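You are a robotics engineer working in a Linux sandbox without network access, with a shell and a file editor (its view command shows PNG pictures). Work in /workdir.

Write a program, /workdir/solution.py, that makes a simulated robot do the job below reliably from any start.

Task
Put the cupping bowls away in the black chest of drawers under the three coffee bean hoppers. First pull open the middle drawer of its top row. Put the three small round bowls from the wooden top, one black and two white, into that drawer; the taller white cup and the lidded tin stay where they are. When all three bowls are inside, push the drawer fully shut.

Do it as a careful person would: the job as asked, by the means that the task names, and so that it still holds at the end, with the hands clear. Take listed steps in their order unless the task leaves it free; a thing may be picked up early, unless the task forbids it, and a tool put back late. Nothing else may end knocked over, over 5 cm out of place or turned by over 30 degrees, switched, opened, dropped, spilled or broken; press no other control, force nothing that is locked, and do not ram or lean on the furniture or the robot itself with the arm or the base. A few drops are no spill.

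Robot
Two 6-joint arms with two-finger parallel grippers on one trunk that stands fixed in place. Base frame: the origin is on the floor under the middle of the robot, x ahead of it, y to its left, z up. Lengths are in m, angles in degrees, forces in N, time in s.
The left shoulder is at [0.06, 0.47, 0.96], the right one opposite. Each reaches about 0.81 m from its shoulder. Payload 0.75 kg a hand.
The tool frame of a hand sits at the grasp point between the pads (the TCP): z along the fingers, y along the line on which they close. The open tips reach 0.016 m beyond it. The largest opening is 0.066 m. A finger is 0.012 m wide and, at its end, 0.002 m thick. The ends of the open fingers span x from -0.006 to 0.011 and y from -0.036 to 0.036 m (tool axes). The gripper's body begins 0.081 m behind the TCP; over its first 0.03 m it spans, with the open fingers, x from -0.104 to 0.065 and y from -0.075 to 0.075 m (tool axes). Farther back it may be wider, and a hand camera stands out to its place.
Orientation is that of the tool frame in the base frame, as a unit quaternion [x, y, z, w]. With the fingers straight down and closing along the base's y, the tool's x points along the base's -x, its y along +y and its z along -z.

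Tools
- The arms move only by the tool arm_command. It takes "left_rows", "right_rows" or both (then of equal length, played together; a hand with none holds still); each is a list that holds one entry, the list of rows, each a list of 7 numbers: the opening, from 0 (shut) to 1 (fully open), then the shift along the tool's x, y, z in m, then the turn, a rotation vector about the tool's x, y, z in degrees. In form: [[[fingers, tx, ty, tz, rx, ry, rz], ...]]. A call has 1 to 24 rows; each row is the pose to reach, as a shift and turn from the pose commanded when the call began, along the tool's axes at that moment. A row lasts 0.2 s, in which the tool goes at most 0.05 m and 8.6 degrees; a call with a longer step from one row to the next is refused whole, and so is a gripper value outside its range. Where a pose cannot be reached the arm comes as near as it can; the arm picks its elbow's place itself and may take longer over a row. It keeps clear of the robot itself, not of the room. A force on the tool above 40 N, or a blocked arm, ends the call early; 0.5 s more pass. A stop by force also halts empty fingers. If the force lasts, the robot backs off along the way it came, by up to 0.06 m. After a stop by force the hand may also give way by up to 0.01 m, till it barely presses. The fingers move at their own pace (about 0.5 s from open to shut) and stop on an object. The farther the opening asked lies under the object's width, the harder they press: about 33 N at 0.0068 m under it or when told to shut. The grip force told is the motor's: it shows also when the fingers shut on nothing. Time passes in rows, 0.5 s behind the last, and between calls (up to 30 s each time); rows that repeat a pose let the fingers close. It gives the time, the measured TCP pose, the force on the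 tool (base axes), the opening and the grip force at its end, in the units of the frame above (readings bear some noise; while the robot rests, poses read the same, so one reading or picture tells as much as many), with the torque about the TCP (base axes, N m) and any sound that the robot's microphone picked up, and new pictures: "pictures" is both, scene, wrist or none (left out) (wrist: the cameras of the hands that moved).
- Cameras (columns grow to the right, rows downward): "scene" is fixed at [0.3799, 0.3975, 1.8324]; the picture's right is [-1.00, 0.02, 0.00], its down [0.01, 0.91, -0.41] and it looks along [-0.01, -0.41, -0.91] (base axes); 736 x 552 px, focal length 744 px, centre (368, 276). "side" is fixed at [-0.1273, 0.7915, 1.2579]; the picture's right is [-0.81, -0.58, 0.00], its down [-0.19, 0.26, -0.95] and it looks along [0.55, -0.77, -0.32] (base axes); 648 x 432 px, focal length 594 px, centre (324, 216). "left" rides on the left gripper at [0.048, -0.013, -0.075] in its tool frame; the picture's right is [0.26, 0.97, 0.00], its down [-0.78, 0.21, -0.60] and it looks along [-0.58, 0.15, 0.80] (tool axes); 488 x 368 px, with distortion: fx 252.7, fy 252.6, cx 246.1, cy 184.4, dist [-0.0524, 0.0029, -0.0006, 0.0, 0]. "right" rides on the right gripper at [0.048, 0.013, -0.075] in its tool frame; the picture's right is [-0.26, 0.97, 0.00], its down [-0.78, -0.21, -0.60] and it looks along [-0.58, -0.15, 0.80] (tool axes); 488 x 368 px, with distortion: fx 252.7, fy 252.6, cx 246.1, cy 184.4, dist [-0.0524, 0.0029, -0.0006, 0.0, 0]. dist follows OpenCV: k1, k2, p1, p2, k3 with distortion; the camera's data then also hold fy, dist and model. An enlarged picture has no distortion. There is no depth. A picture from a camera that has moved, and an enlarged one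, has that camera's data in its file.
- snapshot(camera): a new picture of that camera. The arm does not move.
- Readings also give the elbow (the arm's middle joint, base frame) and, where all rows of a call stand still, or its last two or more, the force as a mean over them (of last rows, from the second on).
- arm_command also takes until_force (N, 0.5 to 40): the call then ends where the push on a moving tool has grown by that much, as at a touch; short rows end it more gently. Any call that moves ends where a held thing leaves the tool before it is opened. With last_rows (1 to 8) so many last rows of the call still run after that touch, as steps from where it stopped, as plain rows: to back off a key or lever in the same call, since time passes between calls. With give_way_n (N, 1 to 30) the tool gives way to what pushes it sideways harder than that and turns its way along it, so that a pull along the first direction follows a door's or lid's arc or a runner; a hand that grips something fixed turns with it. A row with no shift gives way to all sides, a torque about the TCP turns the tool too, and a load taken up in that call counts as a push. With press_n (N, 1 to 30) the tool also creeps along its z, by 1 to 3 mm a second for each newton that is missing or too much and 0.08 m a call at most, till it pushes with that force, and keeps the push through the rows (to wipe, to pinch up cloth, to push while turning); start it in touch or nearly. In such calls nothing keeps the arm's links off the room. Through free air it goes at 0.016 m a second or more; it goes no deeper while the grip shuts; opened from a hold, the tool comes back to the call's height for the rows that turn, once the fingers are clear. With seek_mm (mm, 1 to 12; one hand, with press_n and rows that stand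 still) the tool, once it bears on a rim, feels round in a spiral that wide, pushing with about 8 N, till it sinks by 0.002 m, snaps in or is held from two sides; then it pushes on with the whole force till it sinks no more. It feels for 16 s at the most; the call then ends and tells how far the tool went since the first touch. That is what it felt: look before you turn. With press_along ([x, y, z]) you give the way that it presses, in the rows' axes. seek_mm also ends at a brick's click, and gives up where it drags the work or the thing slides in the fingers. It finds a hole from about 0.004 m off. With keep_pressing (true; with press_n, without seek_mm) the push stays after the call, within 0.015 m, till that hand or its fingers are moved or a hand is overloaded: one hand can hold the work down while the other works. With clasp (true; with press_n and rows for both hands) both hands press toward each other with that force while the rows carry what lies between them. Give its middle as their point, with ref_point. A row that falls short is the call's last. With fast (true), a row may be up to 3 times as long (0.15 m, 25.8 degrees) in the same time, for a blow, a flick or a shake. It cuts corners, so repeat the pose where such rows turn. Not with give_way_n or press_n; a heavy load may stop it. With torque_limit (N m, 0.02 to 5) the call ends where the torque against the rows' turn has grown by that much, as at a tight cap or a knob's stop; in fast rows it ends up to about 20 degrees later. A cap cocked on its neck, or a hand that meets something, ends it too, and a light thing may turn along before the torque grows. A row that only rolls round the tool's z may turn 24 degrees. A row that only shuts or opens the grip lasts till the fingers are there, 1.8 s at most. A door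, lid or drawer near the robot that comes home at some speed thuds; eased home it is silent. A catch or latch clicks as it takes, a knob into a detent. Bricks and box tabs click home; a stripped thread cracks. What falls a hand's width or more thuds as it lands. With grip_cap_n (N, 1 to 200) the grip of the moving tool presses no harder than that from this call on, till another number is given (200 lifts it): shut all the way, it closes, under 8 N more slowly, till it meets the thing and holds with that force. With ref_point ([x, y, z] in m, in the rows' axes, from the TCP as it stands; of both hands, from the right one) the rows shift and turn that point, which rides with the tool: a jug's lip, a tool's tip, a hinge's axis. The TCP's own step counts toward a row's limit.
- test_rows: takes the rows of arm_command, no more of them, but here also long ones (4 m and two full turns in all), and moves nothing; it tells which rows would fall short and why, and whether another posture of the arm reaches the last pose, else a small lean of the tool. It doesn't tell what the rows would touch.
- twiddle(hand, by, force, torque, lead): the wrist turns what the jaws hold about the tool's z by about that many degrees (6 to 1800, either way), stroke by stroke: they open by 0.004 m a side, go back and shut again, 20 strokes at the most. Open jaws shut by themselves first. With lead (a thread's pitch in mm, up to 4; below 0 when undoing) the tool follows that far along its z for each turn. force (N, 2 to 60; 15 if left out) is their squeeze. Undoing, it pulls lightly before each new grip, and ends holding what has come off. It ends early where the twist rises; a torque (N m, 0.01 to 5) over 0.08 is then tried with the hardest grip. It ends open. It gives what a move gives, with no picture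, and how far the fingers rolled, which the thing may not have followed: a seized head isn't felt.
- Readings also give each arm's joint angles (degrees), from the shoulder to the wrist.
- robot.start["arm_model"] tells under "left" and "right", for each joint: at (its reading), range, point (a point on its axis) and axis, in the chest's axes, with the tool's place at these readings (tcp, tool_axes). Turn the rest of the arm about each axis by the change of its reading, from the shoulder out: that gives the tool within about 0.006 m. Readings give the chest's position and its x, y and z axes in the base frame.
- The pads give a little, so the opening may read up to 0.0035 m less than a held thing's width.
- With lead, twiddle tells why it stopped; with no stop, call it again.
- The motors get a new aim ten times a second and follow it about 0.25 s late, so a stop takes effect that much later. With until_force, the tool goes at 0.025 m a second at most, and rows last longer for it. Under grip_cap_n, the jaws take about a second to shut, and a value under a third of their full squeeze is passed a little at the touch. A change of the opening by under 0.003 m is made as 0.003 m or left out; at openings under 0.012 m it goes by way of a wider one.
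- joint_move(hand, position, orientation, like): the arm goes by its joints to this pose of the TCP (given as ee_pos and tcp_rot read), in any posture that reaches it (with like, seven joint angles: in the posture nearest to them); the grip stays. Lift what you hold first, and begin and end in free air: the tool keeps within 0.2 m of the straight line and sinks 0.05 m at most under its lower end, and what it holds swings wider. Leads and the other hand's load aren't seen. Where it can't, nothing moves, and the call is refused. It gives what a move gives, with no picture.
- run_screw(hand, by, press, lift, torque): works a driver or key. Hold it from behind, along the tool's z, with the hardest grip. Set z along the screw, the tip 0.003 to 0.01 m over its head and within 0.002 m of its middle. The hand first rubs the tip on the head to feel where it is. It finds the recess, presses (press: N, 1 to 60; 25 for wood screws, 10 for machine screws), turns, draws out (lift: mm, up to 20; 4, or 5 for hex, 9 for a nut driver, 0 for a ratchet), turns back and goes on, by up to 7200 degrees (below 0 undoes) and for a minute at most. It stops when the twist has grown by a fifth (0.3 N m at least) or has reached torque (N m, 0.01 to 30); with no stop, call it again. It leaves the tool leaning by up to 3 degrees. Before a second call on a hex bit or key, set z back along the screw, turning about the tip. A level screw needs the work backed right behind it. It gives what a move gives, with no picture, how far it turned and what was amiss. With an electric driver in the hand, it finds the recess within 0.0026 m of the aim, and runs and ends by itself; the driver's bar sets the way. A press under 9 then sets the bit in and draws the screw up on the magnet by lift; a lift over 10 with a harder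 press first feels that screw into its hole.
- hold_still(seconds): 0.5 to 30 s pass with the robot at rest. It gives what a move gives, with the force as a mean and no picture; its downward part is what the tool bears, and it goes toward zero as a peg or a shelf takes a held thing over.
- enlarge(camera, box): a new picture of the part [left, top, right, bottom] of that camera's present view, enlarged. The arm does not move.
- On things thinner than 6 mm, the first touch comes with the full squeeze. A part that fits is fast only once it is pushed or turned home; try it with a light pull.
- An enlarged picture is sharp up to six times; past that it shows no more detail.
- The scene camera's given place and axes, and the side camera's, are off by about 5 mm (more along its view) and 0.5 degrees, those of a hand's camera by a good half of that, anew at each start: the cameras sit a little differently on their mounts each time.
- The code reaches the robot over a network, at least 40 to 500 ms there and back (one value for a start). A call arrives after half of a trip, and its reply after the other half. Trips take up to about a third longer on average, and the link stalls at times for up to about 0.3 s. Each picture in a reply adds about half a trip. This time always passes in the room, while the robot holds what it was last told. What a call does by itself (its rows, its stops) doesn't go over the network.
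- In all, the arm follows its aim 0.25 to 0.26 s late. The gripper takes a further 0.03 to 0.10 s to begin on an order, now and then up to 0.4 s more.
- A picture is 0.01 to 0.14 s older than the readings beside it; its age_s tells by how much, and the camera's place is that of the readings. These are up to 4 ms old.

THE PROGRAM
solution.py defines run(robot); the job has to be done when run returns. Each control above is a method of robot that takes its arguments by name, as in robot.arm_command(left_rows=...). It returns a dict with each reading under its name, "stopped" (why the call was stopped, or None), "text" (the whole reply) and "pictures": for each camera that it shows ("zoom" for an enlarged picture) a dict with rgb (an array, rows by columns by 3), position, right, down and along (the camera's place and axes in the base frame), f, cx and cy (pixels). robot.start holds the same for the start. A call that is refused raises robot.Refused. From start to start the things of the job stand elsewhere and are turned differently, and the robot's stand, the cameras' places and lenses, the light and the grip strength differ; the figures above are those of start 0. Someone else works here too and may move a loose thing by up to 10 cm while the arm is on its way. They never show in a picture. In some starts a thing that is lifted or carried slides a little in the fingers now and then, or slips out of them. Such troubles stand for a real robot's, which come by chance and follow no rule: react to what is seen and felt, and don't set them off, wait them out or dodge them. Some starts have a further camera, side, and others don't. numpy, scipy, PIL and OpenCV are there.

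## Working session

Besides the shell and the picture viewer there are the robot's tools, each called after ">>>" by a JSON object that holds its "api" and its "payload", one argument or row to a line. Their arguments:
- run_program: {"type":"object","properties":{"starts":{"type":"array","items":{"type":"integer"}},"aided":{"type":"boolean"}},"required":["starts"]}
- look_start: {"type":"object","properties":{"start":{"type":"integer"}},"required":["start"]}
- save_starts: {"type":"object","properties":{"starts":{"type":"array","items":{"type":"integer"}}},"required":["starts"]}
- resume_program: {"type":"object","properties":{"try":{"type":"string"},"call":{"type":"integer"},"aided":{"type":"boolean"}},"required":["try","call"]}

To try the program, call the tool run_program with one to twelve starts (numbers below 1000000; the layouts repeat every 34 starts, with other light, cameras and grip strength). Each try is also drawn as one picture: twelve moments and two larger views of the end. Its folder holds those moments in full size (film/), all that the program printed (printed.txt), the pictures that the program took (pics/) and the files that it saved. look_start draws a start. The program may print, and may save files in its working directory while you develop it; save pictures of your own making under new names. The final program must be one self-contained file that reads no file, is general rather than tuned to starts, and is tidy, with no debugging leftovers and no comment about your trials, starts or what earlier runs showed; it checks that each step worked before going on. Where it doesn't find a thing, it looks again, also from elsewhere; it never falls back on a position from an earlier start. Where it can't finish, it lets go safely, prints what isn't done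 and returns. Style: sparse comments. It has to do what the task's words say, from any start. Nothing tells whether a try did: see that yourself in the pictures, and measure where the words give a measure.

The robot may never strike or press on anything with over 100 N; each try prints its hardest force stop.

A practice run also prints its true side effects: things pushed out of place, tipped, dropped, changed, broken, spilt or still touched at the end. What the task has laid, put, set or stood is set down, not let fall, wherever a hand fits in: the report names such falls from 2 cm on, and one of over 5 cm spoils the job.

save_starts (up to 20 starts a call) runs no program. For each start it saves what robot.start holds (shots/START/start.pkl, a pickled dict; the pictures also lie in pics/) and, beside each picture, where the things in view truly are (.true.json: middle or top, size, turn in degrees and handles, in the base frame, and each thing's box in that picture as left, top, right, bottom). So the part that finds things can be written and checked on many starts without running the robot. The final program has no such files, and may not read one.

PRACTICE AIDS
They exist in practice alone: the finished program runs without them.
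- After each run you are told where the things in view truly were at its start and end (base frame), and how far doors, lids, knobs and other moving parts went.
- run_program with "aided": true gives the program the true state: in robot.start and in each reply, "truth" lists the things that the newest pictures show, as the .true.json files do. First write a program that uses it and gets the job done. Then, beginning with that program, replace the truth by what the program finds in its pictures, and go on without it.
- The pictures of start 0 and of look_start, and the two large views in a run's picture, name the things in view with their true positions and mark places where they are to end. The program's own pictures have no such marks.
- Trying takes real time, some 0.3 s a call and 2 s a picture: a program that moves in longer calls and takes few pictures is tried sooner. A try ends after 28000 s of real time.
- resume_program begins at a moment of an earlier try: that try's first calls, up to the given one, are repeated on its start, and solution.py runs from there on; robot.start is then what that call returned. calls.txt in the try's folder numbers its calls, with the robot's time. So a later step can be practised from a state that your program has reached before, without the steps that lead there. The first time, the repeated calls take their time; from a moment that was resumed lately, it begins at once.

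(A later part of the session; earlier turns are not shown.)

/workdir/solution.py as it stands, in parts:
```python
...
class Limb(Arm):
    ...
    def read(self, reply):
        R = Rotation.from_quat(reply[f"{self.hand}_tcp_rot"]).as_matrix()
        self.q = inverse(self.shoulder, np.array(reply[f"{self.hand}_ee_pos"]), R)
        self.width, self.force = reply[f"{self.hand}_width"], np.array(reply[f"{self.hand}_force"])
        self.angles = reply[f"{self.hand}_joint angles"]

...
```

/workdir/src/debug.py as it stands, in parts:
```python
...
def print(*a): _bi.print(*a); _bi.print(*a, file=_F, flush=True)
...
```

```bash
cd /workdir && md5sum solution.py && wc -l solution.py && f=$(find . -name 'solution_031.py.txt' | head -1) && cmp solution.py "$f" && echo "same as batch 031" && python3 -c "import ast;ast.parse(open('solution.py').read());print('parses')" && (grep -nE "open\(|truth|imwrite|pickle|\.save\(" solution.py || echo "no file access, no truth use")
```

```text
33a2b47df5eea9495bd61a9c9ea64d07  solution.py
1608 solution.py
same as batch 031
parses
no file access, no truth use
```

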